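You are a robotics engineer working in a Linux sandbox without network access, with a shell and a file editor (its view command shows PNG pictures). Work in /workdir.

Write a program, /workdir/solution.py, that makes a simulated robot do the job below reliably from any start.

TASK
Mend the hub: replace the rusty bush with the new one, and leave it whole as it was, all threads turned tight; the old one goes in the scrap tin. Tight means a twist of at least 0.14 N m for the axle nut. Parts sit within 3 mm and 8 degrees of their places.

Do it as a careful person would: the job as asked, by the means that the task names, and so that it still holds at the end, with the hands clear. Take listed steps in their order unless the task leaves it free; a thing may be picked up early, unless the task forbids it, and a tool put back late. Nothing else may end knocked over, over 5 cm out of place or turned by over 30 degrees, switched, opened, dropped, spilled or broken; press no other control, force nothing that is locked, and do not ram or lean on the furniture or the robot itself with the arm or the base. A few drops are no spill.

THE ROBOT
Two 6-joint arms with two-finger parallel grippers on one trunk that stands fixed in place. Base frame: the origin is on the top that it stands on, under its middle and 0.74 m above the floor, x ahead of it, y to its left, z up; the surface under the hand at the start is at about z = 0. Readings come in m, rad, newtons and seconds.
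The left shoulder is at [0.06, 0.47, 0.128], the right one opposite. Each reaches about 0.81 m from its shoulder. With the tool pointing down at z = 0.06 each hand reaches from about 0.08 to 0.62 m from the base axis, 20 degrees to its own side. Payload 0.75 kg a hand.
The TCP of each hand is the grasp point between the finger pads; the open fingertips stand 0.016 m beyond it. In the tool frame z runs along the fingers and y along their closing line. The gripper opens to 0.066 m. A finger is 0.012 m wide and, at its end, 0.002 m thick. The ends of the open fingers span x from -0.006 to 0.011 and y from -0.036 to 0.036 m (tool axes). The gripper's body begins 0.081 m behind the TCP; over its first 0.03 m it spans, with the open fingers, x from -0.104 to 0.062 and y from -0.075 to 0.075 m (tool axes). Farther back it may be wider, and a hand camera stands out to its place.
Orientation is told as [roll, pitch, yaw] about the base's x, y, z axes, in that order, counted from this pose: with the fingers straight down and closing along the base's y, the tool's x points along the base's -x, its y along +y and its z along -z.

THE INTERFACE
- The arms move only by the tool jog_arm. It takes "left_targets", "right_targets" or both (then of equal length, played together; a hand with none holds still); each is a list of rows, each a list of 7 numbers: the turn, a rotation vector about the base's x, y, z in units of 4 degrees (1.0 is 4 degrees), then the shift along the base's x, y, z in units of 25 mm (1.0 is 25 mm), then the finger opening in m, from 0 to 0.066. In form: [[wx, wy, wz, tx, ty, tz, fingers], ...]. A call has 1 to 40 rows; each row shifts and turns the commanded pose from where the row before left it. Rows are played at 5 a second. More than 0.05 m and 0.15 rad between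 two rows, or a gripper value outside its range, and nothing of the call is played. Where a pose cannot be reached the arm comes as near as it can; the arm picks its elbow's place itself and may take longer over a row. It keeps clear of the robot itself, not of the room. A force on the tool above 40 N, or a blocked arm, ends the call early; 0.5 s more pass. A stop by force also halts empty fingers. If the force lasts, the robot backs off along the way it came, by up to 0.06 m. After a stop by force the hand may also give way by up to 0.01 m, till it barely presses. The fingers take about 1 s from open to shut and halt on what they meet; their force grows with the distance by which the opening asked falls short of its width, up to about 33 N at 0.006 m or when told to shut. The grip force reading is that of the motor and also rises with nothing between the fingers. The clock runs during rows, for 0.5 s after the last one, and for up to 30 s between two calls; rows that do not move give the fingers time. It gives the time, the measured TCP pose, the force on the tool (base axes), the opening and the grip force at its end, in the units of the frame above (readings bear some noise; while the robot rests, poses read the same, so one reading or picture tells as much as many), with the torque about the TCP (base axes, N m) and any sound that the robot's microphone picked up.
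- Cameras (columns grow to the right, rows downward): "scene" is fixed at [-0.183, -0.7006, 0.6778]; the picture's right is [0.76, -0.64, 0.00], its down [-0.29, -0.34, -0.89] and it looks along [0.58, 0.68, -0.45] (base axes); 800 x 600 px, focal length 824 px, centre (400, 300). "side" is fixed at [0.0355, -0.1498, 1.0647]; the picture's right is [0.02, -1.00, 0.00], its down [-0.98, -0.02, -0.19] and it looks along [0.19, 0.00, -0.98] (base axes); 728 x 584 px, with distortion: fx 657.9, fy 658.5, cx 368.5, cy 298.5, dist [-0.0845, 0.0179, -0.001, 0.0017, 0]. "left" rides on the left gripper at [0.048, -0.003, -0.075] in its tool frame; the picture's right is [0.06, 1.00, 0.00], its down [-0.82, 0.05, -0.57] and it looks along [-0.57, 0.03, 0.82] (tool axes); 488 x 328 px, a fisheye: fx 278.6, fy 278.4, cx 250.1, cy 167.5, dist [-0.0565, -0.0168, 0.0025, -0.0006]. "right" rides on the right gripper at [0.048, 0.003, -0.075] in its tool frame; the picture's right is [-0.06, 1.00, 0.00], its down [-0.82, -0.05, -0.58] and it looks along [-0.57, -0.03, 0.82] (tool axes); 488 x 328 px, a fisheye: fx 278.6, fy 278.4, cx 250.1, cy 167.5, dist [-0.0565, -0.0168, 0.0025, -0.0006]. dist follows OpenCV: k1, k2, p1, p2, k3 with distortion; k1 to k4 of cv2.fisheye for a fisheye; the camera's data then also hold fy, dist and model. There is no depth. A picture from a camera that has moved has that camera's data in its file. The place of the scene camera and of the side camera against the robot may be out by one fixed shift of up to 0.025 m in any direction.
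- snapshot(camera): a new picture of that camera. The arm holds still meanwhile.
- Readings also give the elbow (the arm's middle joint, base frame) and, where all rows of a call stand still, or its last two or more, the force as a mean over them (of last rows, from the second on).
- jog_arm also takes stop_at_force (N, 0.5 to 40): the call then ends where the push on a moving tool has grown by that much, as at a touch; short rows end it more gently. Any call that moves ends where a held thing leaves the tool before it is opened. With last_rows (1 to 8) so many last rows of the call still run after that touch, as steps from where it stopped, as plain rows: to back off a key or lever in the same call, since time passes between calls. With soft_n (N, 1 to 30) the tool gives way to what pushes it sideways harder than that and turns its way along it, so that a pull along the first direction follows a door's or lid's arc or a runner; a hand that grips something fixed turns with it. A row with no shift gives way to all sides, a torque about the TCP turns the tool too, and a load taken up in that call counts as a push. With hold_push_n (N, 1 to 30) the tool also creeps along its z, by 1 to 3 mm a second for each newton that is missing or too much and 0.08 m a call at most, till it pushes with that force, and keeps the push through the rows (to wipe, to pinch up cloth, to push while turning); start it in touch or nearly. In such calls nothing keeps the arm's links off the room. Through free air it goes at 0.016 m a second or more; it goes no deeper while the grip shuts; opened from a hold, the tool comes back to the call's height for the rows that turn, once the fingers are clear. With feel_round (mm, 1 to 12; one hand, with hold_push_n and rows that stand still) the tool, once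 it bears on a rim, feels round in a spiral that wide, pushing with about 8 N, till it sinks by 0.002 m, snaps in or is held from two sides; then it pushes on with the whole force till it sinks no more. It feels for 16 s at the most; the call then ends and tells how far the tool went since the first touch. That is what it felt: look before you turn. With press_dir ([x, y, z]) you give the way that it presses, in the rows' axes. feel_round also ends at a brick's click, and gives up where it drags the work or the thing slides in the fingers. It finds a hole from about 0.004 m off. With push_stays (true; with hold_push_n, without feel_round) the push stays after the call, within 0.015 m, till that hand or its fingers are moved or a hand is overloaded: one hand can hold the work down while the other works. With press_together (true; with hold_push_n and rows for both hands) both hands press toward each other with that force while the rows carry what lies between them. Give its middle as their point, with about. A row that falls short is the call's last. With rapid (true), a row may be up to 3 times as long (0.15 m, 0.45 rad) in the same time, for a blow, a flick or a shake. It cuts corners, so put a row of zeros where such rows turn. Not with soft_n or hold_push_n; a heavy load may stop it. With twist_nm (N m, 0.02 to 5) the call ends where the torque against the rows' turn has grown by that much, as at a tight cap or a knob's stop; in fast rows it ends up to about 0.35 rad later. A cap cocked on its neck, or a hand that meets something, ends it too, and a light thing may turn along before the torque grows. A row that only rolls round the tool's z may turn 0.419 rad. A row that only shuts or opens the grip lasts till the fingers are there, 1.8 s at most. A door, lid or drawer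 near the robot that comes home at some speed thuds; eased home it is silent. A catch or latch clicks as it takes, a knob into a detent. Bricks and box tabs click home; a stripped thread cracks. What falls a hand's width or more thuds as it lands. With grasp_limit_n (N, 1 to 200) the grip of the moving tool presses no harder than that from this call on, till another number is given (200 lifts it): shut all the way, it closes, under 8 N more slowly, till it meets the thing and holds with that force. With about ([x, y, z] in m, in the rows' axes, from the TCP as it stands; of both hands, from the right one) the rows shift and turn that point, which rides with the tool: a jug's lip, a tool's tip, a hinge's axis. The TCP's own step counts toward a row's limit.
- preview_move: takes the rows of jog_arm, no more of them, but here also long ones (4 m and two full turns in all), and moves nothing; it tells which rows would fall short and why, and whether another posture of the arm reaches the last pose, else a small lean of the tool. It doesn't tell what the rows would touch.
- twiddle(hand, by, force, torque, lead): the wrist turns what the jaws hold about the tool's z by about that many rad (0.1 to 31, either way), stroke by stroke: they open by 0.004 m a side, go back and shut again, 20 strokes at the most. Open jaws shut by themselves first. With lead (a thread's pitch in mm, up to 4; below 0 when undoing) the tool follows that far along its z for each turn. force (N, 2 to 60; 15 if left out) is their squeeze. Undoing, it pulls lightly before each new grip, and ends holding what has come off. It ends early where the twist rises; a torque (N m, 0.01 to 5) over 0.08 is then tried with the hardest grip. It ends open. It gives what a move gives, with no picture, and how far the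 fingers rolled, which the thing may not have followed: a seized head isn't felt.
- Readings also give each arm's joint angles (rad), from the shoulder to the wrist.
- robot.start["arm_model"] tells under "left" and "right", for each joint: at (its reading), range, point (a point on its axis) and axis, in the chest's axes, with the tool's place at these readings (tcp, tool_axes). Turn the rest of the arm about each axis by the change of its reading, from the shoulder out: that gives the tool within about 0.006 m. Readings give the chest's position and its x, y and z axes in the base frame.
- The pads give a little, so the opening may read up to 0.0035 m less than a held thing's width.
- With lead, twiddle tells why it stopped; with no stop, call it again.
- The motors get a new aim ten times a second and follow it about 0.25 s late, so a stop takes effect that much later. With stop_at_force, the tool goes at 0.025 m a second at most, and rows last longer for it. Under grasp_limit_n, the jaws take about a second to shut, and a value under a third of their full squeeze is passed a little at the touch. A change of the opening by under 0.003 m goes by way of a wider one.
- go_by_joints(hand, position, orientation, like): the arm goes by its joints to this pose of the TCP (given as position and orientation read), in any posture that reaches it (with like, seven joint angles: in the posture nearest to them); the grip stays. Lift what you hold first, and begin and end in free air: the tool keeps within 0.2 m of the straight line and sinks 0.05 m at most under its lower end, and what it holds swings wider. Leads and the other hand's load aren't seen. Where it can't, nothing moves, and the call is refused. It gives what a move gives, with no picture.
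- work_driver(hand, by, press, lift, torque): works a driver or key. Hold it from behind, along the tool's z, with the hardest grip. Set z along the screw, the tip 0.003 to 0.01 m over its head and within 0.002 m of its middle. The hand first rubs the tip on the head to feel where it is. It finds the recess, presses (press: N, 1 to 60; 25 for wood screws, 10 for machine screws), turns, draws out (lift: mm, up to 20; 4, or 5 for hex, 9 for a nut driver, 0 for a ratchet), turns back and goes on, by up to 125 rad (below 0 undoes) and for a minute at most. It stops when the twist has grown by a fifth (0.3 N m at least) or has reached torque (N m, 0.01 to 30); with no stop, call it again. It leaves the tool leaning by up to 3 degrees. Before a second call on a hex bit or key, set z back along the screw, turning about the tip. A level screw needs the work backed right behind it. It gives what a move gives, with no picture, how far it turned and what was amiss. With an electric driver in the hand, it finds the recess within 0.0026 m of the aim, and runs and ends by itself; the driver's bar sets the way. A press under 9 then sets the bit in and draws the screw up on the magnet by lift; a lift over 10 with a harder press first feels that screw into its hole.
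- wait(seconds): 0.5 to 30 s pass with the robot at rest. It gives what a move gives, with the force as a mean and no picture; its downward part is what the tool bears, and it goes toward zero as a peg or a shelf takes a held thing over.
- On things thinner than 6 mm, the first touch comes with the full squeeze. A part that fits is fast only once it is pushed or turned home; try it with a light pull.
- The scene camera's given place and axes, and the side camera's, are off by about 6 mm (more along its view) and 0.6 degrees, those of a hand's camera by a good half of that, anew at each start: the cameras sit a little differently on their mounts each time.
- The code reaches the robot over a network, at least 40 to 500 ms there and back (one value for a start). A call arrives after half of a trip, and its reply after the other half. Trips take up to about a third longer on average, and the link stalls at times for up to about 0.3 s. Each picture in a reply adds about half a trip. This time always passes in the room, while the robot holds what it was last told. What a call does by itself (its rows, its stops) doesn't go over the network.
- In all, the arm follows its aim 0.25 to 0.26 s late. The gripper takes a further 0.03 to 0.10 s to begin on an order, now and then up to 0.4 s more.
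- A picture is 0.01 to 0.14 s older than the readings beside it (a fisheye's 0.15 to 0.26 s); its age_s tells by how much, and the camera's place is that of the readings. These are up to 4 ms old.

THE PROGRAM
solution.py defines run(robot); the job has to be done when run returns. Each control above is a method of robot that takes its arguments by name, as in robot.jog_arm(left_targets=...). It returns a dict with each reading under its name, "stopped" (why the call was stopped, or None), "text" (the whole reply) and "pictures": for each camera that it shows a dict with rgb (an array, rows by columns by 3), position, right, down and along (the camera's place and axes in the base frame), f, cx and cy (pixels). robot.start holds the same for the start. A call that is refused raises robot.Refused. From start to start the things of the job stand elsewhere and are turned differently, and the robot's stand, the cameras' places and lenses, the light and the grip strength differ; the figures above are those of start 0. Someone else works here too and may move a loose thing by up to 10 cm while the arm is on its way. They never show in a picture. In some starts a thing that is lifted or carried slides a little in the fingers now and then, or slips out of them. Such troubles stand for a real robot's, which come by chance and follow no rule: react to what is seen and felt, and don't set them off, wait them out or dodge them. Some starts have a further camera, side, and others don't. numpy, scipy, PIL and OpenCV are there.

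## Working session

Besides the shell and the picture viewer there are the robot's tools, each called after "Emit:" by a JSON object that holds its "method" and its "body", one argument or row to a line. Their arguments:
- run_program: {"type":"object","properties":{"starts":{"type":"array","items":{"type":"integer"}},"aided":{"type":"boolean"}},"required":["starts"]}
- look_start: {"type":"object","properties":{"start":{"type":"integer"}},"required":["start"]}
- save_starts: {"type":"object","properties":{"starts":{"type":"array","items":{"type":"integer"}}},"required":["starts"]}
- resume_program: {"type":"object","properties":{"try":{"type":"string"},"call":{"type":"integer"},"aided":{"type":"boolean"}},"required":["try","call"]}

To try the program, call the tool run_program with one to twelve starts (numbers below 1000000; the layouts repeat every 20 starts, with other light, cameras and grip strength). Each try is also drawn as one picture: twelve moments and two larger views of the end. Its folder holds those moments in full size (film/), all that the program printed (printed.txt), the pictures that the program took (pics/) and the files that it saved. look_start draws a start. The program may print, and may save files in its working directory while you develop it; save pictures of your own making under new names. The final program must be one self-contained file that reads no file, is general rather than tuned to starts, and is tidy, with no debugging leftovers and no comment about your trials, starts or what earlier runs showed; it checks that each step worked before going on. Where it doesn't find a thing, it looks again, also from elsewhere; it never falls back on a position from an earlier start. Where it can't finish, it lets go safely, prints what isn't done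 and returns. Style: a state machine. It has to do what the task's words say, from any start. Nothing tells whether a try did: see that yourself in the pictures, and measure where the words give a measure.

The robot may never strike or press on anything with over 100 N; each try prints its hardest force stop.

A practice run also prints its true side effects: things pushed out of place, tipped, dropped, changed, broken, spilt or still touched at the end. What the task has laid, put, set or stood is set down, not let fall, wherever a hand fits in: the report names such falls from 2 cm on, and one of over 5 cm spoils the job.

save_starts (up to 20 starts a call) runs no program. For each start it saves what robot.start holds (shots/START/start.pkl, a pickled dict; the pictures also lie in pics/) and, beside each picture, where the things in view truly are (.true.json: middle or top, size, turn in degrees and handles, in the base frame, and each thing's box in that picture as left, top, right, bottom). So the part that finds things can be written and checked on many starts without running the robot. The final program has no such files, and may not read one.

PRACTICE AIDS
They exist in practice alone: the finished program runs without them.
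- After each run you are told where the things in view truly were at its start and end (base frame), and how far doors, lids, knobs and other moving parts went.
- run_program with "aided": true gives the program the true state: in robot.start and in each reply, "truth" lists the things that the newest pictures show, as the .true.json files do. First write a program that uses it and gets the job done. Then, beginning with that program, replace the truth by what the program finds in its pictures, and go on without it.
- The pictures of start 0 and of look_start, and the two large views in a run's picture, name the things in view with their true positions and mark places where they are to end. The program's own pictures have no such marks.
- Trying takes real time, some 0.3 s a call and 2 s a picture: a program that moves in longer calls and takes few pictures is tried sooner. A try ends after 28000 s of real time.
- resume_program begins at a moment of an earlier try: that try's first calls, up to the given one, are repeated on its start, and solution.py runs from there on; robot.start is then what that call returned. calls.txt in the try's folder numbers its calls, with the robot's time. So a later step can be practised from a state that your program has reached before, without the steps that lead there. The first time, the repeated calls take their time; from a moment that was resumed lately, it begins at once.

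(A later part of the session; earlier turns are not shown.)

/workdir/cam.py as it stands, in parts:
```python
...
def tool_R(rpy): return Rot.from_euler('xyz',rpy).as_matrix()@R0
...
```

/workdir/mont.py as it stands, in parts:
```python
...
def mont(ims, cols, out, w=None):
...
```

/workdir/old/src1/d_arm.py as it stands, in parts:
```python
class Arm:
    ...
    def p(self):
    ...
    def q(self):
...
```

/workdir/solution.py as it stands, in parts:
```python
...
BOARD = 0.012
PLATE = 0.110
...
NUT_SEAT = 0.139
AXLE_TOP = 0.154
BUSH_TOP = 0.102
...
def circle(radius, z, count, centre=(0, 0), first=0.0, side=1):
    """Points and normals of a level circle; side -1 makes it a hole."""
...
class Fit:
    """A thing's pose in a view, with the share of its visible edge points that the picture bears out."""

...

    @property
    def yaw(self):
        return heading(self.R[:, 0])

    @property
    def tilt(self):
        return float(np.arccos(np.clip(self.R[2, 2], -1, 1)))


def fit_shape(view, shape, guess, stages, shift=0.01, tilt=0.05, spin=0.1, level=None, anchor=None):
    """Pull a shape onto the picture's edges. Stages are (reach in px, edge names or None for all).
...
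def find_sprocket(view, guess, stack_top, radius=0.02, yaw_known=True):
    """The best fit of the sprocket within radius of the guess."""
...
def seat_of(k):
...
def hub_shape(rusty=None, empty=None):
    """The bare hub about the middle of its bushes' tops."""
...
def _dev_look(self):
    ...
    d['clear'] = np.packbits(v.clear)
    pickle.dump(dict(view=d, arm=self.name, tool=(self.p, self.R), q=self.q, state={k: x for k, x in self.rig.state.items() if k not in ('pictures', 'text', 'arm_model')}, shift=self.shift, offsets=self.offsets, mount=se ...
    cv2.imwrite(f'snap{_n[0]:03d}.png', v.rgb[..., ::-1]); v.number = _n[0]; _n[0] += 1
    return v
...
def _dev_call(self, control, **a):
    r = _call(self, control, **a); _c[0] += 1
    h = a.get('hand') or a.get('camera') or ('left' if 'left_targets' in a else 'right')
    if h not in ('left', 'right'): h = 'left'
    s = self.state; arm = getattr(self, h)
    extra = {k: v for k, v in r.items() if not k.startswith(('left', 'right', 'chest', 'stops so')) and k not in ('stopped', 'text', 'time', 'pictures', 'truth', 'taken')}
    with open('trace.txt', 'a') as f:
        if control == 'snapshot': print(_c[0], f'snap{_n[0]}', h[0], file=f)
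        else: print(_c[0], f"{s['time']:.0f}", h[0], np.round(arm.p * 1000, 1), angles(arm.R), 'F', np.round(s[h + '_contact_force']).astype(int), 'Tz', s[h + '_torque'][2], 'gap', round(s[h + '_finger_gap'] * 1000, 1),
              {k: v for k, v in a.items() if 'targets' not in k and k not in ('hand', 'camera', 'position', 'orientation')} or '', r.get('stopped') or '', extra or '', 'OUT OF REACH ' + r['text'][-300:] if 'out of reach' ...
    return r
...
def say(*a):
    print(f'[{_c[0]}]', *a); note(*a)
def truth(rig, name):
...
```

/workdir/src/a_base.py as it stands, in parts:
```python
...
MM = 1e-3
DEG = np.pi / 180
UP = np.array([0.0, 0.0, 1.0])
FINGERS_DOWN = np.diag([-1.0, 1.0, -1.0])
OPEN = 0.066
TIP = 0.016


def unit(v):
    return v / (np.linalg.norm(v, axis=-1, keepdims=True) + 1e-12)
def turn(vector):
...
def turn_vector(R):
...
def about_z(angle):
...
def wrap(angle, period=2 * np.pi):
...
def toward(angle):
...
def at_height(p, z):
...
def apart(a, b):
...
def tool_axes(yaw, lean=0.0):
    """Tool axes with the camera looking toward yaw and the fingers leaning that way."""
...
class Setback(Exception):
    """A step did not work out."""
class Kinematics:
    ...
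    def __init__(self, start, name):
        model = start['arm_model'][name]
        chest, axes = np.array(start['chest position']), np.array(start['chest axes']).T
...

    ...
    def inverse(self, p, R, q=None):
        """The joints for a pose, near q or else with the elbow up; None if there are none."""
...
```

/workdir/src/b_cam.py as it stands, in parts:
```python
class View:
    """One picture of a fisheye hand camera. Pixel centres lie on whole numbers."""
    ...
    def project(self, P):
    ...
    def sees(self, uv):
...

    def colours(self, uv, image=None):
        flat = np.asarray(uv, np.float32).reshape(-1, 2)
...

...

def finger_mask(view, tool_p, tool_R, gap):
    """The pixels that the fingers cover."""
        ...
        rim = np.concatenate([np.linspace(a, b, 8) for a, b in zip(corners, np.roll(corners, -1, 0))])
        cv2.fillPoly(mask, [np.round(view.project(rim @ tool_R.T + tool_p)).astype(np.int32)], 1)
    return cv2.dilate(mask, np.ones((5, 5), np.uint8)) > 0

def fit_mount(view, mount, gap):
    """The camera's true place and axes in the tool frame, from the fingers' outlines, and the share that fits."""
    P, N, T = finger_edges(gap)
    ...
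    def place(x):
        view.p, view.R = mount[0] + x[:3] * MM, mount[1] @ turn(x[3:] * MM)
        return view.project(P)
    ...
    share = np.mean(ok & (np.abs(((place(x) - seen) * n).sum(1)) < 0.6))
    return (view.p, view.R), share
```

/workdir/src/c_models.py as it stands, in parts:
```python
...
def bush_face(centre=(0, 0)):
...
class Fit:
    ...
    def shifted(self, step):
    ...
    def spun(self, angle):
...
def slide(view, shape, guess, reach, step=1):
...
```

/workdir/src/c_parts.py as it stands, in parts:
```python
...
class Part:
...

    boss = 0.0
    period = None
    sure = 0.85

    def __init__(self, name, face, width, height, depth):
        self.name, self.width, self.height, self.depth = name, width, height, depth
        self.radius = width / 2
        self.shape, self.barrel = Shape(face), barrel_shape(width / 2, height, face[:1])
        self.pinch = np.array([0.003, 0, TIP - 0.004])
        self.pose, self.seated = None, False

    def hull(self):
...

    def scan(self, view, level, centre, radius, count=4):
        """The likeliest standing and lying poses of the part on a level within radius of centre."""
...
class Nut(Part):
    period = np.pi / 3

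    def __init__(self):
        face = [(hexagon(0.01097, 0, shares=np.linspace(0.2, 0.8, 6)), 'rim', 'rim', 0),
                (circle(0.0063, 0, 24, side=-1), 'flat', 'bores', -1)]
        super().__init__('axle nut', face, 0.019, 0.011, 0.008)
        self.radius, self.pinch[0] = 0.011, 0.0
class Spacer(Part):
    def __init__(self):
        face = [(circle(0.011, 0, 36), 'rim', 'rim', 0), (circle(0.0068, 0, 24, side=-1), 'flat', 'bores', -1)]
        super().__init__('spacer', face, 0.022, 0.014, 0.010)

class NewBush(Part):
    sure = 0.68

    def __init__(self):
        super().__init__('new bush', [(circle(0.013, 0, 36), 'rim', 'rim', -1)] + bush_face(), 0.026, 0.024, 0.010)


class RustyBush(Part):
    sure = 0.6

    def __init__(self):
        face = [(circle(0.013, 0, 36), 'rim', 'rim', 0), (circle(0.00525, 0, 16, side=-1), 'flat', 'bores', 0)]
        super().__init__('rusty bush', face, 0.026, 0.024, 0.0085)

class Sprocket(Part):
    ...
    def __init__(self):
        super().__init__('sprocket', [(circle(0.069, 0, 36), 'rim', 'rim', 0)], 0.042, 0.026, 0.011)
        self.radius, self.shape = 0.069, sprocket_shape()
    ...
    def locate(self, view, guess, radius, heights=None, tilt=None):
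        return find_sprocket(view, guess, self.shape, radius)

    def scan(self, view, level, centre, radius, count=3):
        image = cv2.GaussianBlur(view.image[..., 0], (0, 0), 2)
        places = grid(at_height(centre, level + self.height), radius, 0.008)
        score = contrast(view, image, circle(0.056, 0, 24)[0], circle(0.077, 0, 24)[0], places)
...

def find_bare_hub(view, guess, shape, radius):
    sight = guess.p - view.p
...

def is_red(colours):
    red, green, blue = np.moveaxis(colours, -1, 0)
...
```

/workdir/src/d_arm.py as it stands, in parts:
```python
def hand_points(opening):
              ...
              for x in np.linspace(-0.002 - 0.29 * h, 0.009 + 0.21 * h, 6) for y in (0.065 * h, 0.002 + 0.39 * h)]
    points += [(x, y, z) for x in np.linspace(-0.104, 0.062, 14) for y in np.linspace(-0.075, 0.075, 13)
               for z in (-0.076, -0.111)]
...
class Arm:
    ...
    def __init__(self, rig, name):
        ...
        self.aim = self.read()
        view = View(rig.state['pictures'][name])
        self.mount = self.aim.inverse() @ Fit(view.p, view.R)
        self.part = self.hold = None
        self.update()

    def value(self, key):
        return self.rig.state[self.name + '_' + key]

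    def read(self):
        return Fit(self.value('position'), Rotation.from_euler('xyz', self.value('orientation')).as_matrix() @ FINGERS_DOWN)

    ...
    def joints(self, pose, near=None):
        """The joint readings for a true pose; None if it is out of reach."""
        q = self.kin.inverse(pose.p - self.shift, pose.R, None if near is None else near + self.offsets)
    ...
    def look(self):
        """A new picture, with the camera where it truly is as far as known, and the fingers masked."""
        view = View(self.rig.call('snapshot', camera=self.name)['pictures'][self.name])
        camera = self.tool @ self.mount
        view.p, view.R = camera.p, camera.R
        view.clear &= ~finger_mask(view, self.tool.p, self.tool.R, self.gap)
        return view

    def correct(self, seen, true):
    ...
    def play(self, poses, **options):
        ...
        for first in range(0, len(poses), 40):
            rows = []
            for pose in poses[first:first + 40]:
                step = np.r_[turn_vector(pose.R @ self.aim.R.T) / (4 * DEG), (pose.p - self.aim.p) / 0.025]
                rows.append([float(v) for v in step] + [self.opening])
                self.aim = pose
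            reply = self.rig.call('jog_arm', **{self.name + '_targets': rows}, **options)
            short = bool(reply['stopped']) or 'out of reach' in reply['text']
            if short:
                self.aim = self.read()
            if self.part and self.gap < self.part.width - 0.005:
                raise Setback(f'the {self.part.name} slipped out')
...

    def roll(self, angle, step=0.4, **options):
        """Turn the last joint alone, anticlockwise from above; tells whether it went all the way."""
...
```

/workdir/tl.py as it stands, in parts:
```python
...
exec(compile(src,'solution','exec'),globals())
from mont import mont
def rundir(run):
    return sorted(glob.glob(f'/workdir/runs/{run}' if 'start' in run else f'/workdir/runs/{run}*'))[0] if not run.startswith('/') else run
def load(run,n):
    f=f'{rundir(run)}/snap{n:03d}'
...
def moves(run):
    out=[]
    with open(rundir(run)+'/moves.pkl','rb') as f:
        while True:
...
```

View /workdir/v/a.png

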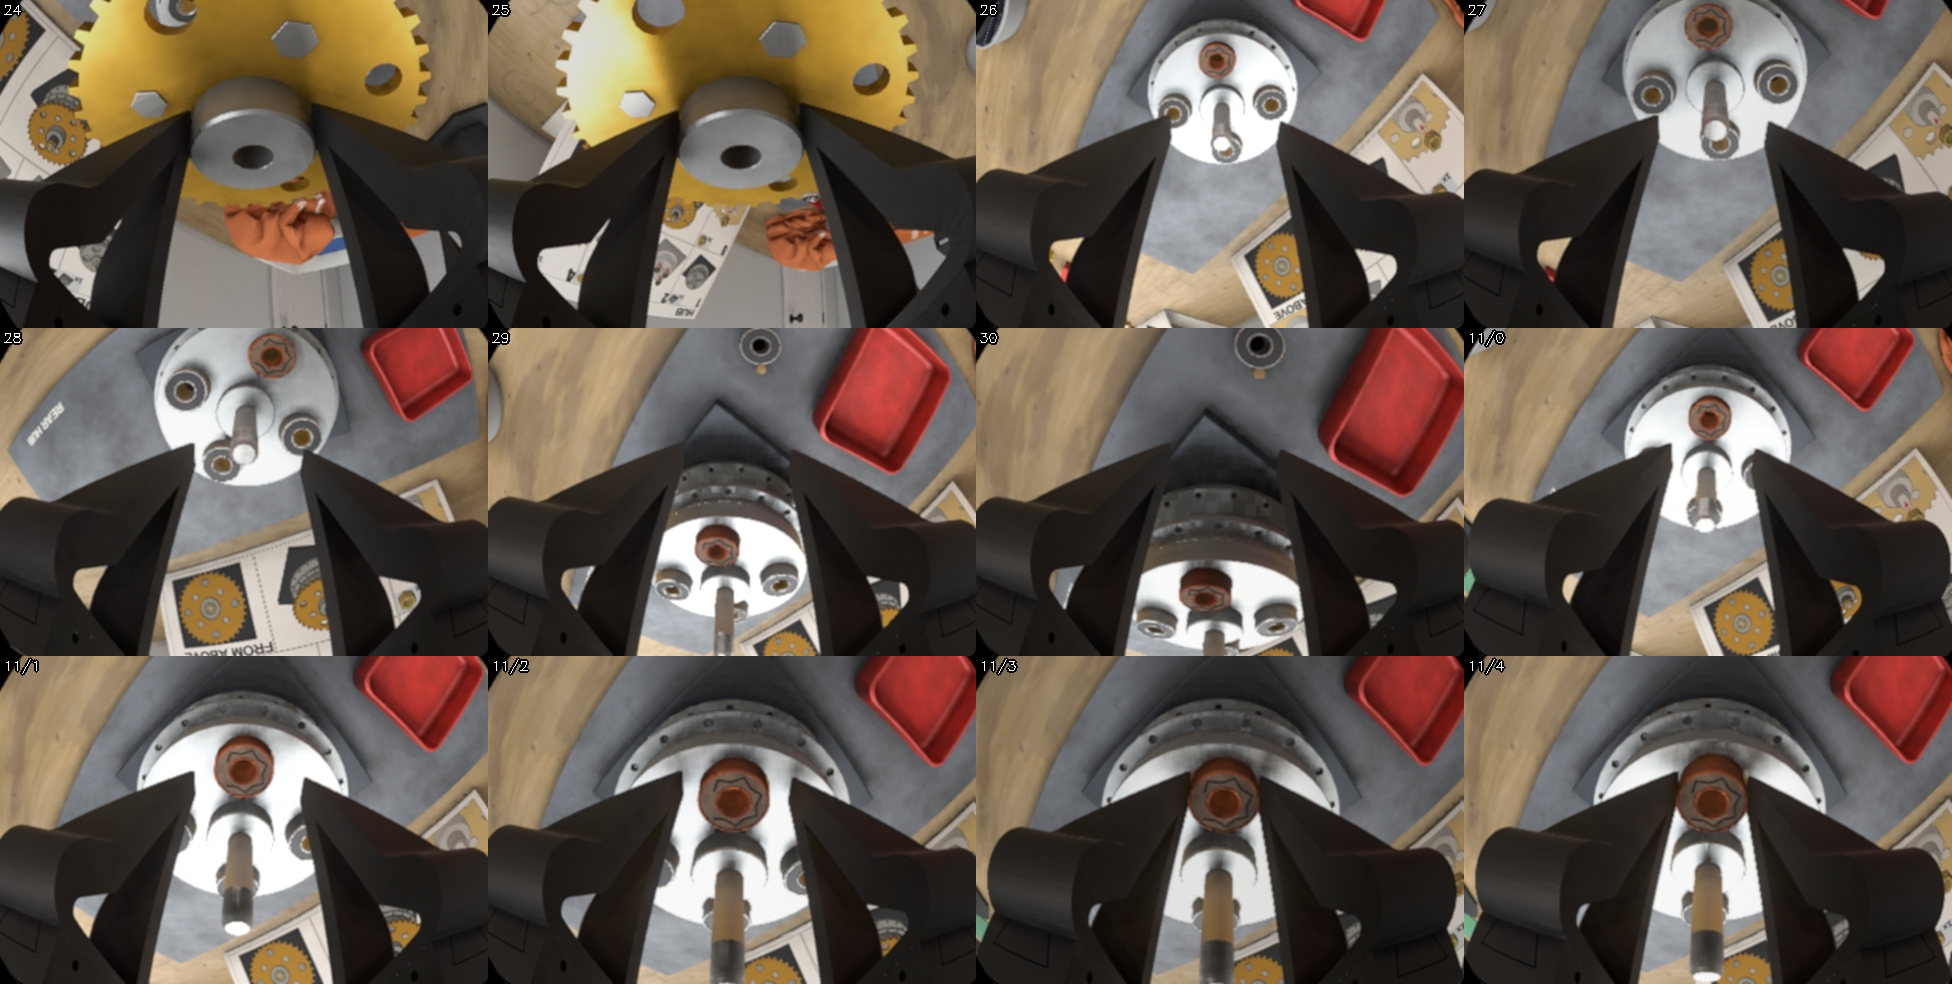

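```bash
cd /workdir; cp -r src old/src2; python3 - <<'EOF'
import re
def sub(f,a,b):
    s=open(f).read(); assert s.count(a)==1,(f,a,s.count(a)); open(f,'w').write(s.replace(a,b))
sub('src/b_cam.py','mount[0] + x[:3] * MM, mount[1] @ turn','mount.p + x[:3] * MM, mount.R @ turn')
sub('src/b_cam.py','    return (view.p, view.R), share','    return Fit(view.p, view.R, share)')
sub('src/b_cam.py',"from the fingers' outlines, and the share that fits.","from the fingers' outlines.")
sub('src/b_cam.py','def finger_mask(view, tool_p, tool_R, gap):','def finger_mask(view, tool, gap):')
sub('src/b_cam.py','view.project(rim @ tool_R.T + tool_p)','view.project(tool.place(rim))')
sub('src/d_arm.py','finger_mask(view, self.tool.p, self.tool.R, self.gap)','finger_mask(view, self.tool, self.gap)')
sub('src/d_arm.py','np.linspace(-0.104, 0.062, 14) for y in np.linspace(-0.075, 0.075, 13)','np.linspace(-0.11, 0.068, 15) for y in np.linspace(-0.08, 0.08, 13)')
sub('src/d_arm.py','''            rows = []
            for pose in poses[first:first + 40]:
                step = np.r_[turn_vector(pose.R @ self.aim.R.T) / (4 * DEG), (pose.p - self.aim.p) / 0.025]
                rows.append([float(v) for v in step] + [self.opening])
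                self.aim = pose
''','''            chain = [self.aim] + poses[first:first + 40]
            rows = [np.r_[turn_vector(b.R @ a.R.T) / (4 * DEG), (b.p - a.p) / 0.025, self.opening].tolist()
                    for a, b in zip(chain, chain[1:])]
''')
sub('src/d_arm.py','''            if short:
                self.aim = self.read()
''','''            self.aim = self.read() if short else chain[-1]
''')
sub('src/d_arm.py','''        view = View(rig.state['pictures'][name])
        self.mount = self.aim.inverse() @ Fit(view.p, view.R)
        self.part = self.hold = None
        self.update()
''','''        self.part = self.hold = None
        self.update()
        view = View(rig.state['pictures'][name])
        self.mount = fit_mount(view, self.aim.inverse() @ Fit(view.p, view.R), self.gap)
''')
sub('src/d_arm.py','''        camera = self.tool @ self.mount
        view.p, view.R = camera.p, camera.R
        view.clear &= ~finger_mask(view, self.tool, self.gap)
        return view
''','''        self.register(view)
        view.clear &= ~finger_mask(view, self.tool, self.gap)
        return view

    def register(self, view):
        camera = self.tool @ self.mount
        view.p, view.R = camera.p, camera.R
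''')
sub('src/b_cam.py','''    def colours(self''','''    def cover(self, P):
        """Leave out the pixels behind a thing with these points."""
        hull = cv2.convexHull(np.round(self.project(P)).astype(np.int32))
        mask = cv2.fillConvexPoly(np.zeros(self.clear.shape, np.uint8), hull, 1)
        self.clear &= cv2.dilate(mask, np.ones((7, 7), np.uint8)) == 0
        self.__dict__.pop('grain', None)

    def colours(self''')
s=open('src/c_parts.py').read()
s=s.replace('''    boss = 0.0
    period = None
    sure = 0.85
''','''    boss = 0.0
    period = None
    sure = 0.85
    entry = AXLE_TOP
''')
s=s.replace('''    def __init__(self, name, face, width, height, depth):
        self.name, self.width, self.height, self.depth = name, width, height, depth
''','''    def __init__(self, name, face, top, width, height, depth):
        self.name, self.top, self.width, self.height, self.depth = name, top, width, height, depth
        self.rise = self.entry - (top - height)
''')
s=s.replace("'axle nut', face,","'axle nut', face, NUT_FREE + 0.011,").replace("'spacer', face,","'spacer', face, NUT_SEAT,")
s=s.replace('''    sure = 0.68

    def __init__(self):
        super().__init__('new bush', [(circle(0.013, 0, 36), 'rim', 'rim', -1)] + bush_face(), 0.026''','''    sure = 0.68
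    entry = BUSH_TOP

    def __init__(self):
        face = [(circle(0.013, 0, 36), 'rim', 'rim', -1)] + bush_face()
        super().__init__('new bush', face, BUSH_TOP, 0.026''')
s=s.replace('''class RustyBush(Part):
    sure = 0.6
''','''class RustyBush(Part):
    sure = 0.6
    entry = BUSH_TOP
''').replace("'rusty bush', face,","'rusty bush', face, BUSH_TOP,").replace("'rim', 'rim', 0)], 0.042","'rim', 'rim', 0)], PLATE, 0.042")
s=s.replace('''        self.pose, self.seated = None, False
''','''        self.pose, self.seated, self.spot = None, False, None
''')
a=s.index('def find_bare_hub'); b=s.index('def is_red')
s=s[:a]+'''def find_bare_hub(view, guess, shape, radius, play):
    """The best fit of the bare hub within radius of the guess; play tells how far off its angles may be."""
    sight = guess.p - view.p
    reach = int(radius / np.linalg.norm(sight) * view.focal[0]) + 1
    rough = best(slide(view, shape, Fit(guess.p + sight * height / sight[2], guess.R @ about_z(spin)), reach, 1 + reach // 20)
                 for height in np.arange(-2, 3) * 0.003 for spin in (-play, 0, play))
    return fit_shape(view, shape, rough, ((4, None),) + FINE, tilt=play, spin=play, anchor=Fit(rough.p, guess.R))


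def rust(view, top):
    """How much redder than blue the face of a bush at this pose shows, as a share."""
    uv = view.project(top.place(circle(0.0095, 0, 24)[0]))
    colours = view.colours(uv[view.sees(uv)]) + 10
    return float(np.median(1 - colours[:, 2] / colours[:, 0])) if len(colours) > 5 else 0.0


'''+s[b:]
open('src/c_parts.py','w').write(s)
EOF
cat > src/e_bench.py <<'EOF'


class Bench:
    """What is known about the things on the bench, and which poses of a hand they allow."""

    def __init__(self):
        self.parts = Nut(), Spacer(), Sprocket(), RustyBush(), NewBush()
        self.nut, self.spacer, self.sprocket, self.rusty, self.bush = self.parts
        self.hub = self.tin = self.socket = None

    def bush_seat(self, k):
        return Fit(at_height(self.hub.place(seat_of(k)), BUSH_TOP), self.hub.R)

    def seat(self, part):
        if part.entry == BUSH_TOP:
            return self.bush_seat(self.socket)
        return Fit(at_height(self.hub.p, part.top), self.hub.R)

    def obstacles(self, without):
        """Upright slabs with round ends, as (one end, other end, radius, top)."""
        columns = [(np.zeros(3), 0.07, 0.25)]
        if self.hub:
            columns += [(self.hub.p, radius, top) for radius, top in (
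                (0.095, 0.022), (0.067, HUB_TOP), (0.016, BUSH_TOP), (0.006, AXLE_TOP))]
            columns += [(self.bush_seat(k).p, 0.013, BUSH_TOP) for k in range(4) if k != self.socket]
        for part in self.parts:
            if part.pose and part not in without:
                hull = part.pose.place(part.hull())
                columns += [(part.middle(part.pose), part.radius, hull[:, 2].max() + 0.007 * (part.boss > 0)),
                            (part.pose.p, part.width / 2, part.pose.p[2] + part.boss)]
        slabs = [(p, p, radius, top) for p, radius, top in columns]
        if self.tin:
            corners = self.tin.place(np.array([(1, 1, 0), (1, -1, 0), (-1, -1, 0), (-1, 1, 0)]) * [0.053, 0.041, 0])
            slabs += [(a, b, 0.004, 0.046) for a, b in zip(corners, np.roll(corners, 1, 0))]
        return slabs

    def overlap(self, points, margin, without=()):
        """How far the points would have to rise to be over the ground and over all that lies within margin."""
        depth = -points[:, 2].min()
        for a, b, radius, top in self.obstacles(without):
            along, offset = (b - a)[:2], points[:, :2] - a[:2]
            share = np.clip(offset @ along / (along @ along + 1e-12), 0, 1)
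            near = np.linalg.norm(offset - share[:, None] * along, axis=1) < radius + margin
            depth = max(depth, (top - points[near, 2]).max(initial=-1))
        return depth

    def allows(self, arm, part, tool, lift, stretch):
        """Whether the arm reaches a pose and the one so far over it, with the hand open round the part and clear."""
        over = tool.shifted(UP * lift)
        return (max(arm.stretch(tool), arm.stretch(over)) < stretch
                and self.overlap(tool.place(hand_points(part.width + 0.02)), 0.005, [part]) < -0.001
                and arm.joints(tool) is not None and arm.joints(over) is not None)

    def spin(self, arm, part, pose, hold, spins, lift):
        """The pose, turned by one of the spins so that the arm can put the part there; None if none will do."""
        bearing = arm.kin.bearing(pose.p)
        for spin in sorted(spins, key=lambda spin: abs(wrap((pose @ hold.inverse()).yaw + spin - np.pi - bearing))):
            if self.allows(arm, part, pose.spun(spin) @ hold.inverse(), lift, part.stretch):
                return pose.spun(spin)
        return None

    def hold(self, arm, part, for_hub):
        """The most upright way to take the part where it stands, that also serves at its seat if asked."""
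        ahead = arm.kin.bearing(part.pose.p) - part.pose.yaw
        ways = [(yaw, lean) for yaw in np.arange(0, 2 * np.pi - 0.01, part.period or 10 * DEG)
                for lean in np.arange(-20, 36, 2) * DEG]
        lift = part.rise + HOVER if part.seated else 0.03
        for yaw, lean in sorted(ways, key=lambda way: abs(way[1]) + 0.1 * abs(wrap(way[0] - ahead))):
            hold = part.hold(yaw, lean)
            if self.allows(arm, part, part.pose @ hold.inverse(), lift, part.stretch - 0.003) and (
                    not for_hub or self.spin(arm, part, self.seat(part), hold, part.spins(), part.rise + HOVER + 0.004)):
                return hold
        raise Setback(f'the {arm.name} arm has no way to take the {part.name}')

    def viewpoint(self, arm, point, distance):
        """A pose of the tool that shows the point from about that distance."""
        aside = (10 if arm.part else 22) * DEG
        sight = np.array([-np.sin(aside), 0, np.cos(aside)])
        for farther in np.arange(0, 0.15, 0.02):
            for lean in sorted(np.arange(-35, 50, 5) * DEG, key=abs):
                R = tool_axes(arm.kin.bearing(point), lean)
                pose = Fit(point - R @ (arm.mount.p + sight * (distance + farther)), R)
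                if (arm.stretch(pose) < 0.95 and apart(pose.p, arm.kin.shoulder) > 0.2 and arm.joints(pose) is not None
                        and self.overlap(pose.place(arm.points()), 0.015, [arm.part]) < -0.012):
                    return pose
        raise Setback(f'the {arm.name} arm cannot look at {np.round(point, 2)}')

    def route(self, arm, goal):
        """Poses that lead to the goal over everything between, and no higher."""
        points = arm.points()
        way = [arm.tool] + [arm.pose(q) for q in arm.line(arm.q, goal, 0.02)]
        needed = []
        for pose in way:
            for _ in range(2):
                placed = pose.place(points)
                rise = max(0, self.overlap(placed, 0.02, [arm.part]) + 0.015, 0.06 - placed[:, 2].min())
                pose = arm.within_reach(pose.shifted(UP * rise))
            needed.append(pose.p[2])
        needed = np.max([needed[:1] + needed[:-1], needed, needed[1:] + needed[-1:]], axis=0)
        heights = np.minimum(np.maximum.accumulate(needed), np.maximum.accumulate(needed[::-1])[::-1])
        return [arm.within_reach(Fit(at_height(pose.p, z), pose.R)) for pose, z in zip(way, heights)] + [goal]

    def free_spot(self, arm, part, view, centre):
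        """The place near centre where the picture shows bare ground and nothing known is in the way."""
        places, busy = bare_places(view, centre, part.radius * 0.8 + 0.012)
        from_shoulder = np.linalg.norm((places - arm.kin.shoulder)[:, :2], axis=1)
        usable = (from_shoulder > 0.24) & (from_shoulder < 0.55) & (places[:, 0] > 0.15) & (places[:, 0] < 0.44 - part.radius)
        cost = np.maximum(busy, 0.15) + 0.5 * np.linalg.norm((places - centre)[:, :2], axis=1)
        for k in np.argsort(cost):
            if usable[k] and busy[k] < 0.6 and self.overlap(places[k:k + 1], part.radius + 0.055, [part]) <= 0:
                return places[k]
        return None
EOF
cat > src/f_hands.py <<'EOF'


class Hands(Bench):
    """Looking, taking and putting."""

    def __init__(self, robot):
        super().__init__()
        self.rig = Rig(robot)
        self.arms = self.left, self.right = self.rig.left, self.rig.right

    def travel(self, arm, goal):
        for other in self.arms:
            if other is not arm and apart(other.tool.p, other.home.p) > 0.06:
                other.move(*self.route(other, other.home))
        if apart(arm.tool.p, goal.p) < 0.012 and np.linalg.norm(turn_vector(goal.R @ arm.tool.R.T)) < 0.2:
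            arm.move(goal, speed=0.015)
        else:
            arm.move(*self.route(arm, goal))

    def look(self, arm):
        """A picture; it tells anew how a held part sits in the fingers, and then leaves that part out."""
        view = arm.look()
        part = arm.part
        if part:
            fit = part.in_hand(view, arm.tool, arm.hold)
            note('in hand', part.name, round(fit.share, 2), change(fit, arm.tool @ arm.hold))
            if fit.share < part.sure:
                raise Setback(f'the {part.name} does not sit well in the fingers')
            arm.hold = arm.tool.inverse() @ fit
            view.cover(fit.place(part.hull()))
        return view

    def look_at(self, arm, point, distance):
        self.travel(arm, self.viewpoint(arm, point, distance))
        return self.look(arm)

    def sight_hub(self, arm, view, close=True):
        """Correct the arm, and the picture's place, by where the picture shows the hub."""
        radius = 0.006 if close else 0.025
        if self.sprocket.seated:
            true = self.hub
            seen = find_sprocket(view, true, self.sprocket.shape, radius)
        else:
            true = Fit(at_height(self.hub.p, BUSH_TOP), self.hub.R)
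            empty = None if self.rusty.seated or self.bush.seated else self.socket
            shape = hub_shape(self.socket if self.rusty.seated else None, empty)
            seen = find_bare_hub(view, true, shape, radius, 0.008 if close else 0.04)
        note('hub', round(seen.share, 2), seen.count, change(seen, true))
        if seen.share < 0.55:
            raise Setback('the hub does not show as it should')
        arm.correct(seen, true)
        arm.register(view)
        return view

    def visit_hub(self, arm):
        return self.sight_hub(arm, self.look_at(arm, at_height(self.hub.p, PLATE), 0.17), close=False)

    def recognise(self, part, view, guess, radius):
        """Whether the picture shows the part standing near the guess; notes its pose if so."""
        fit = part.locate(view, guess, radius)
        note('recognise', part.name, round(fit.share, 2), change(fit, guess))
        rivals = [other for other in (self.nut, self.spacer, self.bush) if other is not part and part is not self.sprocket]
        if fit.share < part.sure or any(other.locate(view, fit, 0.002).share > fit.share for other in rivals):
            return False
        part.pose = Fit(fit.p, about_z(fit.yaw))
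        return True

    def confirm(self, arm, part, guess):
        view = self.look_at(arm, guess.p, 0.14 + part.radius)
        return self.recognise(part, view, guess, 0.015)

    def search_points(self, arm, centre):
        points = [np.array([x, y, BOARD / 2]) for x in (0.2, 0.38) for y in np.arange(-0.36, 0.37, 0.12)]
        points = [p for p in points if 0.15 < apart(p, arm.kin.shoulder) < 0.65]
        return [at_height(centre, BOARD / 2)] + sorted(points, key=lambda p: apart(p, centre))

    def find(self, arm, part):
        """Look for a loose part where it was, then farther and farther round there."""
        if part.pose and self.confirm(arm, part, part.pose):
            return
        centre = part.pose.p if part.pose else self.hub.p + [-0.1, 0.16 * arm.side, 0]
        for point in self.search_points(arm, centre):
            standing, lying = part.scan(self.look_at(arm, point, 0.25), BOARD / 2, point, 0.17)
            note('scan', np.round(point, 2), [(np.round(f.p, 3), round(f.share, 2)) for f in standing + lying])
            for fit in sorted(standing, key=lambda fit: -fit.share):
                if fit.share > part.sure - 0.12 and self.confirm(arm, part, fit):
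                    return
        raise Setback(f'the {part.name} is nowhere to be seen')

    def find_tin(self, arm):
        for point in self.search_points(arm, self.tin.p if self.tin else self.hub.p + [-0.03, 0.2 * arm.side, 0]):
            tin = find_tin(self.look_at(arm, point, 0.27))
            if tin and apart(tin.p, point) > 0.03:
                tin = find_tin(self.look_at(arm, tin.p, 0.24))
            if tin:
                self.tin = tin
                note('tin', tin.p, round(tin.yaw / DEG))
                return
        raise Setback('the scrap tin is nowhere to be seen')

    def choose_spot(self, arm, part):
        """Look for bare ground to park the part on."""
        for x, y in ((-0.06, 0.24), (-0.12, 0.1), (-0.06, 0.36)):
            centre = at_height(self.hub.p + [x, y * arm.side, 0], BOARD / 2)
            part.spot = self.free_spot(arm, part, self.look_at(arm, centre, 0.3), centre)
            note('spot', part.name, part.spot)
            if part.spot is not None:
                return
        raise Setback(f'there is no room to park the {part.name}')

    def close_in(self, arm, part, hold):
        """Bring the open fingers round the part, by sight."""
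        arm.fingers(part.width + 0.02)
        over = UP * (part.depth + 0.008)
        self.travel(arm, (part.pose @ hold.inverse()).shifted(over))
        for _ in range(4):
            view = arm.look()
            if part.seated:
                self.sight_hub(arm, view)
            elif not self.recognise(part, view, part.pose, 0.012):
                raise Setback(f'the {part.name} is no longer where it was')
            grip = part.pose @ hold.inverse()
            if arm.near(grip.shifted(over), 3 * MM):
                break
            arm.move(grip.shifted(over), speed=0.015)
        arm.move(grip, speed=0.006)
        arm.settle(grip, 1 * MM, 3)

    def shut_on(self, arm, part):
        arm.fingers(0)
        if not -0.0035 < arm.gap - part.width < 0.0005:
            raise Setback(f'the fingers did not shut on the {part.name}')

    def lift(self, arm, part):
        """Lift the gripped part clear; tells whether it came."""
        arm.part, arm.hold = part, arm.tool.inverse() @ part.pose
        grip = arm.tool
        for height in (0.008, part.rise + HOVER if part.seated else 0.03):
            arm.move(grip.shifted(UP * height), speed=0.006, free=False)
            if arm.tool.p[2] < grip.p[2] + height - 0.006:
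                return False
        part.seated = False
        self.look(arm)
        return True

    def take(self, arm, part, for_hub=False):
        if part.seated:
            self.visit_hub(arm)
        else:
            self.find(arm, part)
            part.spot = part.pose.p - UP * part.height
        hold = self.hold(arm, part, for_hub)
        self.close_in(arm, part, hold)
        self.shut_on(arm, part)
        if not self.lift(arm, part):
            raise Setback(f'the {part.name} does not come')

    def lower(self, arm, goal, beyond):
        """Go straight down till something bears the hand, or so far beyond the goal; tells the height over the goal."""
        for height in np.arange(arm.tool.p[2] - goal.p[2] - 0.005, -beyond - 0.005, -0.005):
            arm.move(goal.shifted(UP * height), speed=0.005, free=False)
            if arm.tool.p[2] - goal.p[2] - height > 0.005:
                break
        arm.move(arm.tool, free=False)
        note('lowered', change(arm.tool, goal))
        return arm.tool.p[2] - goal.p[2]

    def let_go(self, arm):
        part = arm.part
        part.pose = arm.tool @ arm.hold
        arm.part = None
        arm.fingers(part.width + 0.016)
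        arm.move(arm.within_reach(arm.tool.shifted(UP * (part.depth + 0.012))), speed=0.01)

    def set_down(self, arm, spot):
        part = arm.part
        pose = self.spin(arm, part, part.standing(spot), arm.hold, np.arange(0, 360, 10) * DEG, 0.03)
        if not pose:
            raise Setback(f'the {arm.name} arm cannot put the {part.name} down there')
        self.travel(arm, (pose @ arm.hold.inverse()).shifted(UP * 0.022))
        self.look(arm)
        if abs(self.lower(arm, pose @ arm.hold.inverse(), 0.026)) > 0.019:
            raise Setback(f'the {part.name} found no footing')
        self.let_go(arm)

    def park(self, arm):
        part = arm.part
        self.set_down(arm, part.spot)
        if not self.recognise(part, arm.look(), Fit(part.pose.p, about_z(part.pose.yaw)), 0.008):
            self.find(arm, part)

    def insert(self, arm):
        """Put the held part on its seat and let go."""
        part = arm.part
        over = UP * (part.rise + HOVER)
        seat = self.spin(arm, part, self.seat(part), arm.hold, part.spins(), over[2])
        if not seat:
            raise Setback(f'the {part.name} is held the wrong way for its seat')
        self.travel(arm, (seat @ arm.hold.inverse()).shifted(over))
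        for miss in [np.zeros(3)] + [0.003 * toward(k * np.pi / 3) for k in (0, 3, 1, 4, 2, 5)]:
            for _ in range(4):
                view = self.look(arm)
                if part is not self.sprocket:
                    self.sight_hub(arm, view)
                goal = (seat @ arm.hold.inverse()).shifted(miss)
                if arm.near(goal.shifted(over), 1.5 * MM):
                    break
                arm.settle(goal.shifted(over), tries=2)
            arm.settle(goal.shifted(over))
            if self.lower(arm, goal, 0.012) < 0.004:
                self.let_go(arm)
                part.pose, part.seated = seat, True
                return
            arm.move(goal.shifted(over), speed=0.008, free=False)
        raise Setback(f'the {part.name} does not go onto its seat')
EOF
cat > src/g_job.py <<'EOF'


class Job(Hands):
    """The state machine. Each state does one step, checks it and names the next state."""

    def __init__(self, robot):
        super().__init__(robot)
        self.wrench = None

    def survey(self):
        for arm in self.arms:
            arm.go_home()
        self.find_hub()
        for arm in (self.right, self.left):
            self.visit_hub(arm)
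        self.wrench = min(self.arms, key=lambda arm: apart(arm.kin.shoulder, self.hub.p))
        return 'find_loose_things'

    def find_hub(self):
        for y in (0, 0.15, -0.15):
            point = np.array([0.34, y, PLATE])
            fits, _ = self.sprocket.scan(self.look_at(self.right, point, 0.25), PLATE - self.sprocket.height, point, 0.16)
            if best(fits).share > 0.55:
                fit = self.sprocket.locate(self.look_at(self.right, best(fits).p, 0.19), best(fits), 0.02)
                note('hub', best(fits).share, fit.share, fit.p)
                if fit.share > 0.6:
                    self.hub = Fit(at_height(fit.p, PLATE), about_z(fit.yaw))
                    self.right.correct(fit, self.hub)
                    for part in (self.nut, self.spacer, self.sprocket):
                        part.pose, part.seated = self.seat(part), True
                    return
        raise Setback('the hub is nowhere to be seen')

    def find_loose_things(self):
        self.find_tin(self.left)
        self.find(self.left, self.bush)
        return 'take_off_nut'

    def sight_nut(self, arm, view):
        """Note how high the nut sits on the axle and how it is turned."""
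        guess = self.nut.pose
        heights = np.linspace(NUT_SEAT, NUT_FREE, 3) + self.nut.height - guess.p[2]
        fit = best(self.nut.locate(view, guess.shifted(UP * height), 0.002, [0]) for height in heights)
        note('nut', round(fit.share, 2), change(fit, Fit(at_height(self.hub.p, 0.15), guess.R)))
        if fit.share < 0.7 or apart(fit.p, self.hub.p) > 0.003:
            raise Setback('the nut does not show on the axle')
        self.nut.pose = Fit(at_height(self.hub.p, fit.p[2]), about_z(fit.yaw))

    def wrench_pose(self, arm, roll):
        """A grip on the nut's flats with the last joint at most that far rolled, anticlockwise from above."""
        bearing = arm.kin.bearing(self.hub.p)
        yaw = bearing + roll - np.sign(roll) * self.nut.period / 2
        yaw += wrap(self.nut.pose.yaw - yaw, self.nut.period)
        return arm.within_reach(Fit(self.nut.pose.p + UP * (TIP - self.nut.depth), tool_axes(yaw)), self.nut.stretch)

    def reach_for_nut(self, arm):
        self.sight_nut(arm, self.visit_hub(arm))
        arm.fingers(0.036)
        self.travel(arm, arm.within_reach(self.wrench_pose(arm, 0.5).shifted(UP * 0.016)))
        self.sight_nut(arm, self.sight_hub(arm, arm.look()))
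        arm.move(self.wrench_pose(arm, 0.5), speed=0.006)

    def grip_nut(self, arm, roll):
        """With the fingers round the nut: open, roll back and shut on its flats."""
        arm.fingers(0.036)
        arm.roll(roll - np.sign(roll) * 0.2 - arm.rolled)
        self.sight_nut(arm, self.sight_hub(arm, arm.look()))
        arm.settle(self.wrench_pose(arm, roll), 0.7 * MM, 4)
        note('grip', change(arm.tool, self.wrench_pose(arm, roll)))
        self.shut_on(arm, self.nut)

    def take_off_nut(self):
        arm, nut = self.wrench, self.nut
        self.choose_spot(arm, nut)
        if not nut.seated:
            self.take(arm, nut)
        else:
            self.reach_for_nut(arm)
            for _ in range(16):
                self.grip_nut(arm, -ROLL)
                if nut.pose.p[2] < nut.top - 0.0012:
                    arm.roll(ROLL - arm.rolled)
                    continue
                arm.roll(ROLL - arm.rolled)
                self.grip_nut(arm, 0.5)
                if self.lift(arm, nut):
                    break
                arm.part = None
                arm.move(arm.tool, free=False)
            else:
                raise Setback('the nut does not come off')
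        self.park(arm)
        return 'take_off_spacer'

    def take_off(self, arm, part):
        self.choose_spot(arm, part)
        self.take(arm, part)
        self.park(arm)

    def take_off_spacer(self):
        self.take_off(self.wrench, self.spacer)
        return 'take_off_sprocket'

    def take_off_sprocket(self):
        self.take_off(self.right, self.sprocket)
        return 'find_rusty_bush'

    def find_rusty_bush(self):
        view = self.visit_hub(self.left)
        shares = [rust(view, self.bush_seat(k)) for k in range(4)]
        note('rust', np.round(shares, 2))
        if max(shares) < sorted(shares)[-2] + 0.15:
            raise Setback('no bush shows as rusty')
        self.socket = int(np.argmax(shares))
        self.rusty.pose, self.rusty.seated = self.seat(self.rusty), True
        return 'scrap_rusty_bush'

    def scrap_rusty_bush(self):
        arm = self.left
        self.find_tin(arm)
        self.take(arm, self.rusty)
        self.find_tin(arm)
        self.set_down(arm, at_height(self.tin.p, 0.012))
        view = self.look_at(arm, self.tin.p, 0.22)
        self.tin = find_tin(view) or self.tin
        self.recognise(self.rusty, view, self.rusty.pose, 0.01)
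        return 'fit_new_bush'

    def fit(self, arm, part):
        self.take(arm, part, for_hub=True)
        self.insert(arm)
        view = self.visit_hub(arm)
        if part is not self.sprocket:
            fit = part.locate(view, part.pose, 0.003)
            note('seated', part.name, round(fit.share, 2), change(fit, part.pose))

    def fit_new_bush(self):
        self.fit(self.left, self.bush)
        return 'fit_sprocket'

    def fit_sprocket(self):
        self.visit_hub(self.right)
        self.fit(self.right, self.sprocket)
        return 'fit_spacer'

    def fit_spacer(self):
        self.visit_hub(self.wrench)
        self.fit(self.wrench, self.spacer)
        return 'fit_nut'

    def fit_nut(self):
        self.fit(self.wrench, self.nut)
        return 'run_nut_down'

    def run_nut_down(self):
        arm = self.wrench
        self.reach_for_nut(arm)
        for _ in range(14):
            self.grip_nut(arm, ROLL)
            if not arm.roll(-ROLL - arm.rolled, 0.3, twist_nm=0.15):
                return 'tighten_nut'
        raise Setback('the nut does not run down')

    def tighten_nut(self):
        arm = self.wrench
        self.grip_nut(arm, 1.5)
        arm.roll(-1.5, 0.04, twist_nm=0.22)
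        arm.fingers(0.036)
        arm.move(arm.within_reach(arm.tool.shifted(UP * 0.025)), speed=0.01)
        self.sight_nut(arm, self.visit_hub(arm))
        return 'withdraw'

    def withdraw(self):
        for arm in self.arms:
            self.travel(arm, arm.home)
        return 'done'

    def recover(self):
        raise SystemExit

    def work(self, state='survey'):
        setbacks = 0
        while state != 'done':
            try:
                checkpoint(self, state)
                state = getattr(self, state)()
            except Setback as setback:
                say(f'{state}: {setback}')
                return


def run(robot):
    Job(robot).work()
EOF
python3 - <<'EOF'
def sub(f,a,b):
    s=open(f).read(); assert s.count(a)==1,(f,a,s.count(a)); open(f,'w').write(s.replace(a,b))
sub('/workdir/src/a_base.py','TIP = 0.016\n','TIP = 0.016\nHOVER = 0.007\nROLL = 2.75\n')
sub('/workdir/src/c_parts.py','''    entry = AXLE_TOP
''','''    entry = AXLE_TOP
    stretch = 0.955
''')
sub('/workdir/src/c_parts.py','''    period = np.pi / 3
''','''    period = np.pi / 3
    stretch = 0.978
''')
sub('/workdir/src/c_parts.py','''    def scan(self, view, level, centre, radius, count=4):''','''    def in_hand(self, view, tool, hold):
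        """Its pose in the fingers, where it may have slid or tipped from the hold."""
        fit = self.locate(view, tool @ hold, 0.003, (-0.003, 0, 0.003), 0.03)
        if fit.share > 0.9:
            return fit
        tipped = [Fit(hold.p, turn([0, angle, 0]) @ hold.R) for angle in np.arange(-2, 3) * 10 * DEG]
        other = best(self.locate(view, tool @ guess, 0.008, (-0.006, 0, 0.006), 0.08) for guess in tipped)
        return other if other.share > fit.share + 0.1 else fit

    def scan(self, view, level, centre, radius, count=4):''')
sub('/workdir/src/c_parts.py','''        return find_sprocket(view, guess, self.shape, radius)
''','''        return find_sprocket(view, guess, self.shape, radius)

    def in_hand(self, view, tool, hold):
        return self.locate(view, tool @ hold, 0.006)
''')
sub('/workdir/src/d_arm.py','''    def roll(self, angle''','''    @property
    def rolled(self):
        """The last joint's angle, anticlockwise from above."""
        return -self.kin.roll_sign * self.q[5]

    def roll(self, angle''')
EOF
cat > src/dev.py <<'EOF'


import pickle, os
np.set_printoptions(precision=4, suppress=True, linewidth=200)
RESUME = None
_look = Arm.look
_n = [0]
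def _dev_look(self):
    v = _look(self)
    d = {k: x for k, x in v.__dict__.items() if k in ('focal', 'middle', 'dist', 'p', 'R')}
    d['clear'] = np.packbits(v.clear)
    pr = lambda f: f and (f.p, f.R)
    pickle.dump(dict(view=d, arm=self.name, tool=pr(self.tool), hold=pr(self.hold) if self.part else None, part=getattr(self.part, 'name', None), q=self.q, state={k: x for k, x in self.rig.state.items() if k not in ('pictures', 'text', 'arm_model')}, shift=self.shift, offsets=self.offsets, mount=pr(self.mount),
                     hub=pr(_job[0].hub), socket=_job[0].socket, poses={p.name: pr(p.pose) for p in _job[0].parts}), open(f'snap{_n[0]:03d}.pkl', 'wb'))
    cv2.imwrite(f'snap{_n[0]:03d}.png', v.rgb[..., ::-1]); v.number = _n[0]; _n[0] += 1
    return v
Arm.look = _dev_look
_call = Rig.call
_c = [0]
_job = [None]
def angles(R): return np.round(np.degrees(Rotation.from_matrix(R @ FINGERS_DOWN).as_euler('xyz')), 1)
def change(a, b): return f'{np.round((a.p - b.p) * 1000, 1)} {np.round(turn_vector(a.R @ b.R.T) / DEG, 1)}'
def _dev_call(self, control, **a):
    r = _call(self, control, **a); _c[0] += 1
    h = a.get('hand') or a.get('camera') or ('left' if 'left_targets' in a else 'right')
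    if h not in ('left', 'right'): h = 'left'
    s = self.state; arm = getattr(self, h)
    extra = {k: v for k, v in r.items() if not k.startswith(('left', 'right', 'chest', 'stops so')) and k not in ('stopped', 'text', 'time', 'pictures', 'truth', 'taken')}
    with open('trace.txt', 'a') as f:
        if control == 'snapshot': print(_c[0], f'snap{_n[0]}', h[0], file=f)
        else: print(_c[0], f"{s['time']:.0f}", h[0], np.round(arm.tool.p * 1000, 1), angles(arm.tool.R), 'F', np.round(s[h + '_contact_force']).astype(int), 'Tz', s[h + '_torque'][2], 'gap', round(s[h + '_finger_gap'] * 1000, 1),
              {k: v for k, v in a.items() if 'targets' not in k and k not in ('hand', 'camera', 'position', 'orientation')} or '', (r.get('stopped') or '')[:90], extra or '', 'OUT OF REACH ' + r['text'][-300:] if 'out of reach' in r['text'] else '', file=f)
    return r
Rig.call = _dev_call
_follow = Arm.follow
def _dev_follow(self, path, free=True):
    d = dict(call=_c[0] + 1, arm=self.name, before=self.q, path=np.array(path), bias=self.bias.copy(), free=free, part=getattr(self.part, 'name', None), goal=self.pose(path[-1]).p)
    r = _follow(self, path, free)
    d.update(after=self.q, p=self.tool.p, F=self.value('contact_force'), T=self.value('torque'), done=r)
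    with open('moves.pkl', 'ab') as f: pickle.dump(d, f)
    return r
Arm.follow = _dev_follow
def note(*a):
    with open('trace.txt', 'a') as f: print('   #', *a, file=f)
def say(*a):
    print(f'[{_c[0]}]', *a); note(*a)
def _pack(job):
    pr = lambda f: f and (f.p, f.R)
    plain = lambda o: {k: (('fit', pr(v)) if isinstance(v, Fit) else ('part', job.parts.index(v)) if isinstance(v, Part) else ('arm', v.name) if isinstance(v, Arm) else ('raw', v))
                       for k, v in o.__dict__.items() if not isinstance(v, (Rig, Kinematics, Shape, tuple))}
    return dict(job=plain(job), parts=[{k: v for k, v in plain(p).items() if k in ('pose', 'seated', 'spot')} for p in job.parts], arms=[plain(a) for a in job.arms], start=job.rig._start, c=_c[0], n=_n[0])
def _unpack(job, d):
    def put(o, items):
        for k, (kind, v) in items.items():
            setattr(o, k, Fit(*v) if kind == 'fit' else job.parts[v] if kind == 'part' else getattr(job, v) if kind == 'arm' else v)
    put(job, d['job'])
    for o, items in zip(job.parts + job.arms, d['parts'] + d['arms']): put(o, items)
    _c[0], _n[0] = d['c'], d['n']
def checkpoint(job, state):
    _job[0] = job
    note('=====', state, 'at call', _c[0])
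    d = _pack(job); d['state'] = state
    pickle.dump(d, open(f'ck{_c[0]:04d}_{state}.pkl', 'wb'))
def run(robot):
    if RESUME:
        import glob
        d = pickle.load(open(glob.glob(f'/workdir/runs/{RESUME[0]}*/ck{RESUME[1]:04d}_*.pkl')[0], 'rb'))
        class Proxy:
            start = d['start']
            def __getattr__(self, k): return getattr(robot, k)
        job = Job(Proxy()); job.rig._start = d['start']; _unpack(job, d)
        job.rig.state.update(robot.start)
        for a in job.arms: a.update()
        _job[0] = job
        if 'experiment' in globals(): return experiment(job)
        return job.work(RESUME[2] if len(RESUME) > 2 else d['state'])
    job = Job(robot); job.rig._start = dict(robot.start); _job[0] = job
    job.rig._start['pictures'] = {k: v for k, v in robot.start['pictures'].items() if k in ('left', 'right')}
    note('mount', job.left.mount.share, job.right.mount.share)
    if 'experiment' in globals(): return experiment(job)
    job.work()
EOF
cat > build.sh <<'EOF'
cd /workdir
cat src/[a-g]_*.py src/dev.py > solution.py
[ -n "$1" ] && echo "RESUME = $1" >> solution.py
[ -n "$2" ] && cat $2 >> solution.py
python3 -c "import solution"
EOF
cat > tl_patch.py <<'EOF'
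s=open('/workdir/tl.py').read()
s=s.replace("from mont import mont\n","from mont import mont\ndef note(*a): print('   #',*a)\ndef change(a, b): return f'{np.round((a.p - b.p) * 1000, 1)} {np.round(turn_vector(a.R @ b.R.T) / DEG, 1)}'\n")
open('/workdir/tl.py','w').write(s)
EOF
python3 tl_patch.py; rm tl_patch.py; ./build.sh; cat > t.py <<'EOF'
from tl import *
for run in ('015_start5','015_start7','015_start8','015_start10','015_start16','015_start19'):
    n=sorted(glob.glob(f'runs/{run}/snap*.pkl')); 
    print(run,[(i,load(run,i).meta['arm'][0],np.round(load(run,i).p,2).tolist()) for i in range(len(n))][4:9])
ims=[]
for run in ('015_start5','015_start7','015_start8','015_start10','015_start16','015_start19'):
    vs=[load(run,i) for i in range(len(glob.glob(f'runs/{run}/snap*.pkl')))]
    for v,c in (([v for v in vs if v.meta['arm']=='right'][-1],[0.3,-0.26,0.006]),(vs[-5],[0.24,0.16,0.006])):
        im=canvas(v,1)
        for r,k in ((0.067,0),(0.021,1)):
            places,busy=bare_places(v,np.array(c),r)
            im=canvas(v,1)
            for lim,col in ((0.6,(0,0,255)),(0.3,(0,255,255)),(0.15,(0,255,0))):
                dots(im,v,places[(busy<lim)][::3],col,1,.6)
            dots(im,v,places[(busy<.6)&(places[:,2]==0)][::17],(255,0,0),1,1.5)
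            ims.append(im)
mont(ims,4,'v/a.png')
EOF
python3 t.py
```

```text
015_start5 [(4, 'r', [0.31, -0.07, 0.26]), (5, 'r', [0.31, -0.06, 0.25]), (6, 'r', [0.31, -0.06, 0.23]), (7, 'r', [0.21, -0.34, 0.29]), (8, 'l', [0.28, 0.1, 0.33])]
015_start7 [(4, 'r', [0.31, -0.03, 0.24]), (5, 'r', [0.21, -0.34, 0.29]), (6, 'l', [0.28, 0.1, 0.33]), (7, 'l', [0.32, 0.11, 0.29]), (8, 'l', [0.32, 0.1, 0.26])]
015_start8 [(4, 'r', [0.32, -0.14, 0.26]), (5, 'r', [0.32, -0.13, 0.26]), (6, 'r', [0.32, -0.13, 0.24]), (7, 'r', [0.21, -0.33, 0.29]), (8, 'l', [0.28, 0.1, 0.33])]
015_start10 [(4, 'r', [0.33, -0.06, 0.25]), (5, 'r', [0.34, -0.04, 0.24]), (6, 'r', [0.34, -0.04, 0.22]), (7, 'r', [0.21, -0.34, 0.29]), (8, 'l', [0.28, 0.1, 0.33])]
015_start16 [(4, 'r', [0.32, -0.12, 0.26]), (5, 'r', [0.33, -0.11, 0.25]), (6, 'r', [0.33, -0.11, 0.23]), (7, 'r', [0.21, -0.34, 0.29]), (8, 'l', [0.28, 0.1, 0.33])]
015_start19 [(4, 'r', [0.33, -0.07, 0.25]), (5, 'r', [0.34, -0.04, 0.25]), (6, 'r', [0.34, -0.04, 0.23]), (7, 'r', [0.21, -0.34, 0.29]), (8, 'l', [0.28, 0.1, 0.33])]
```

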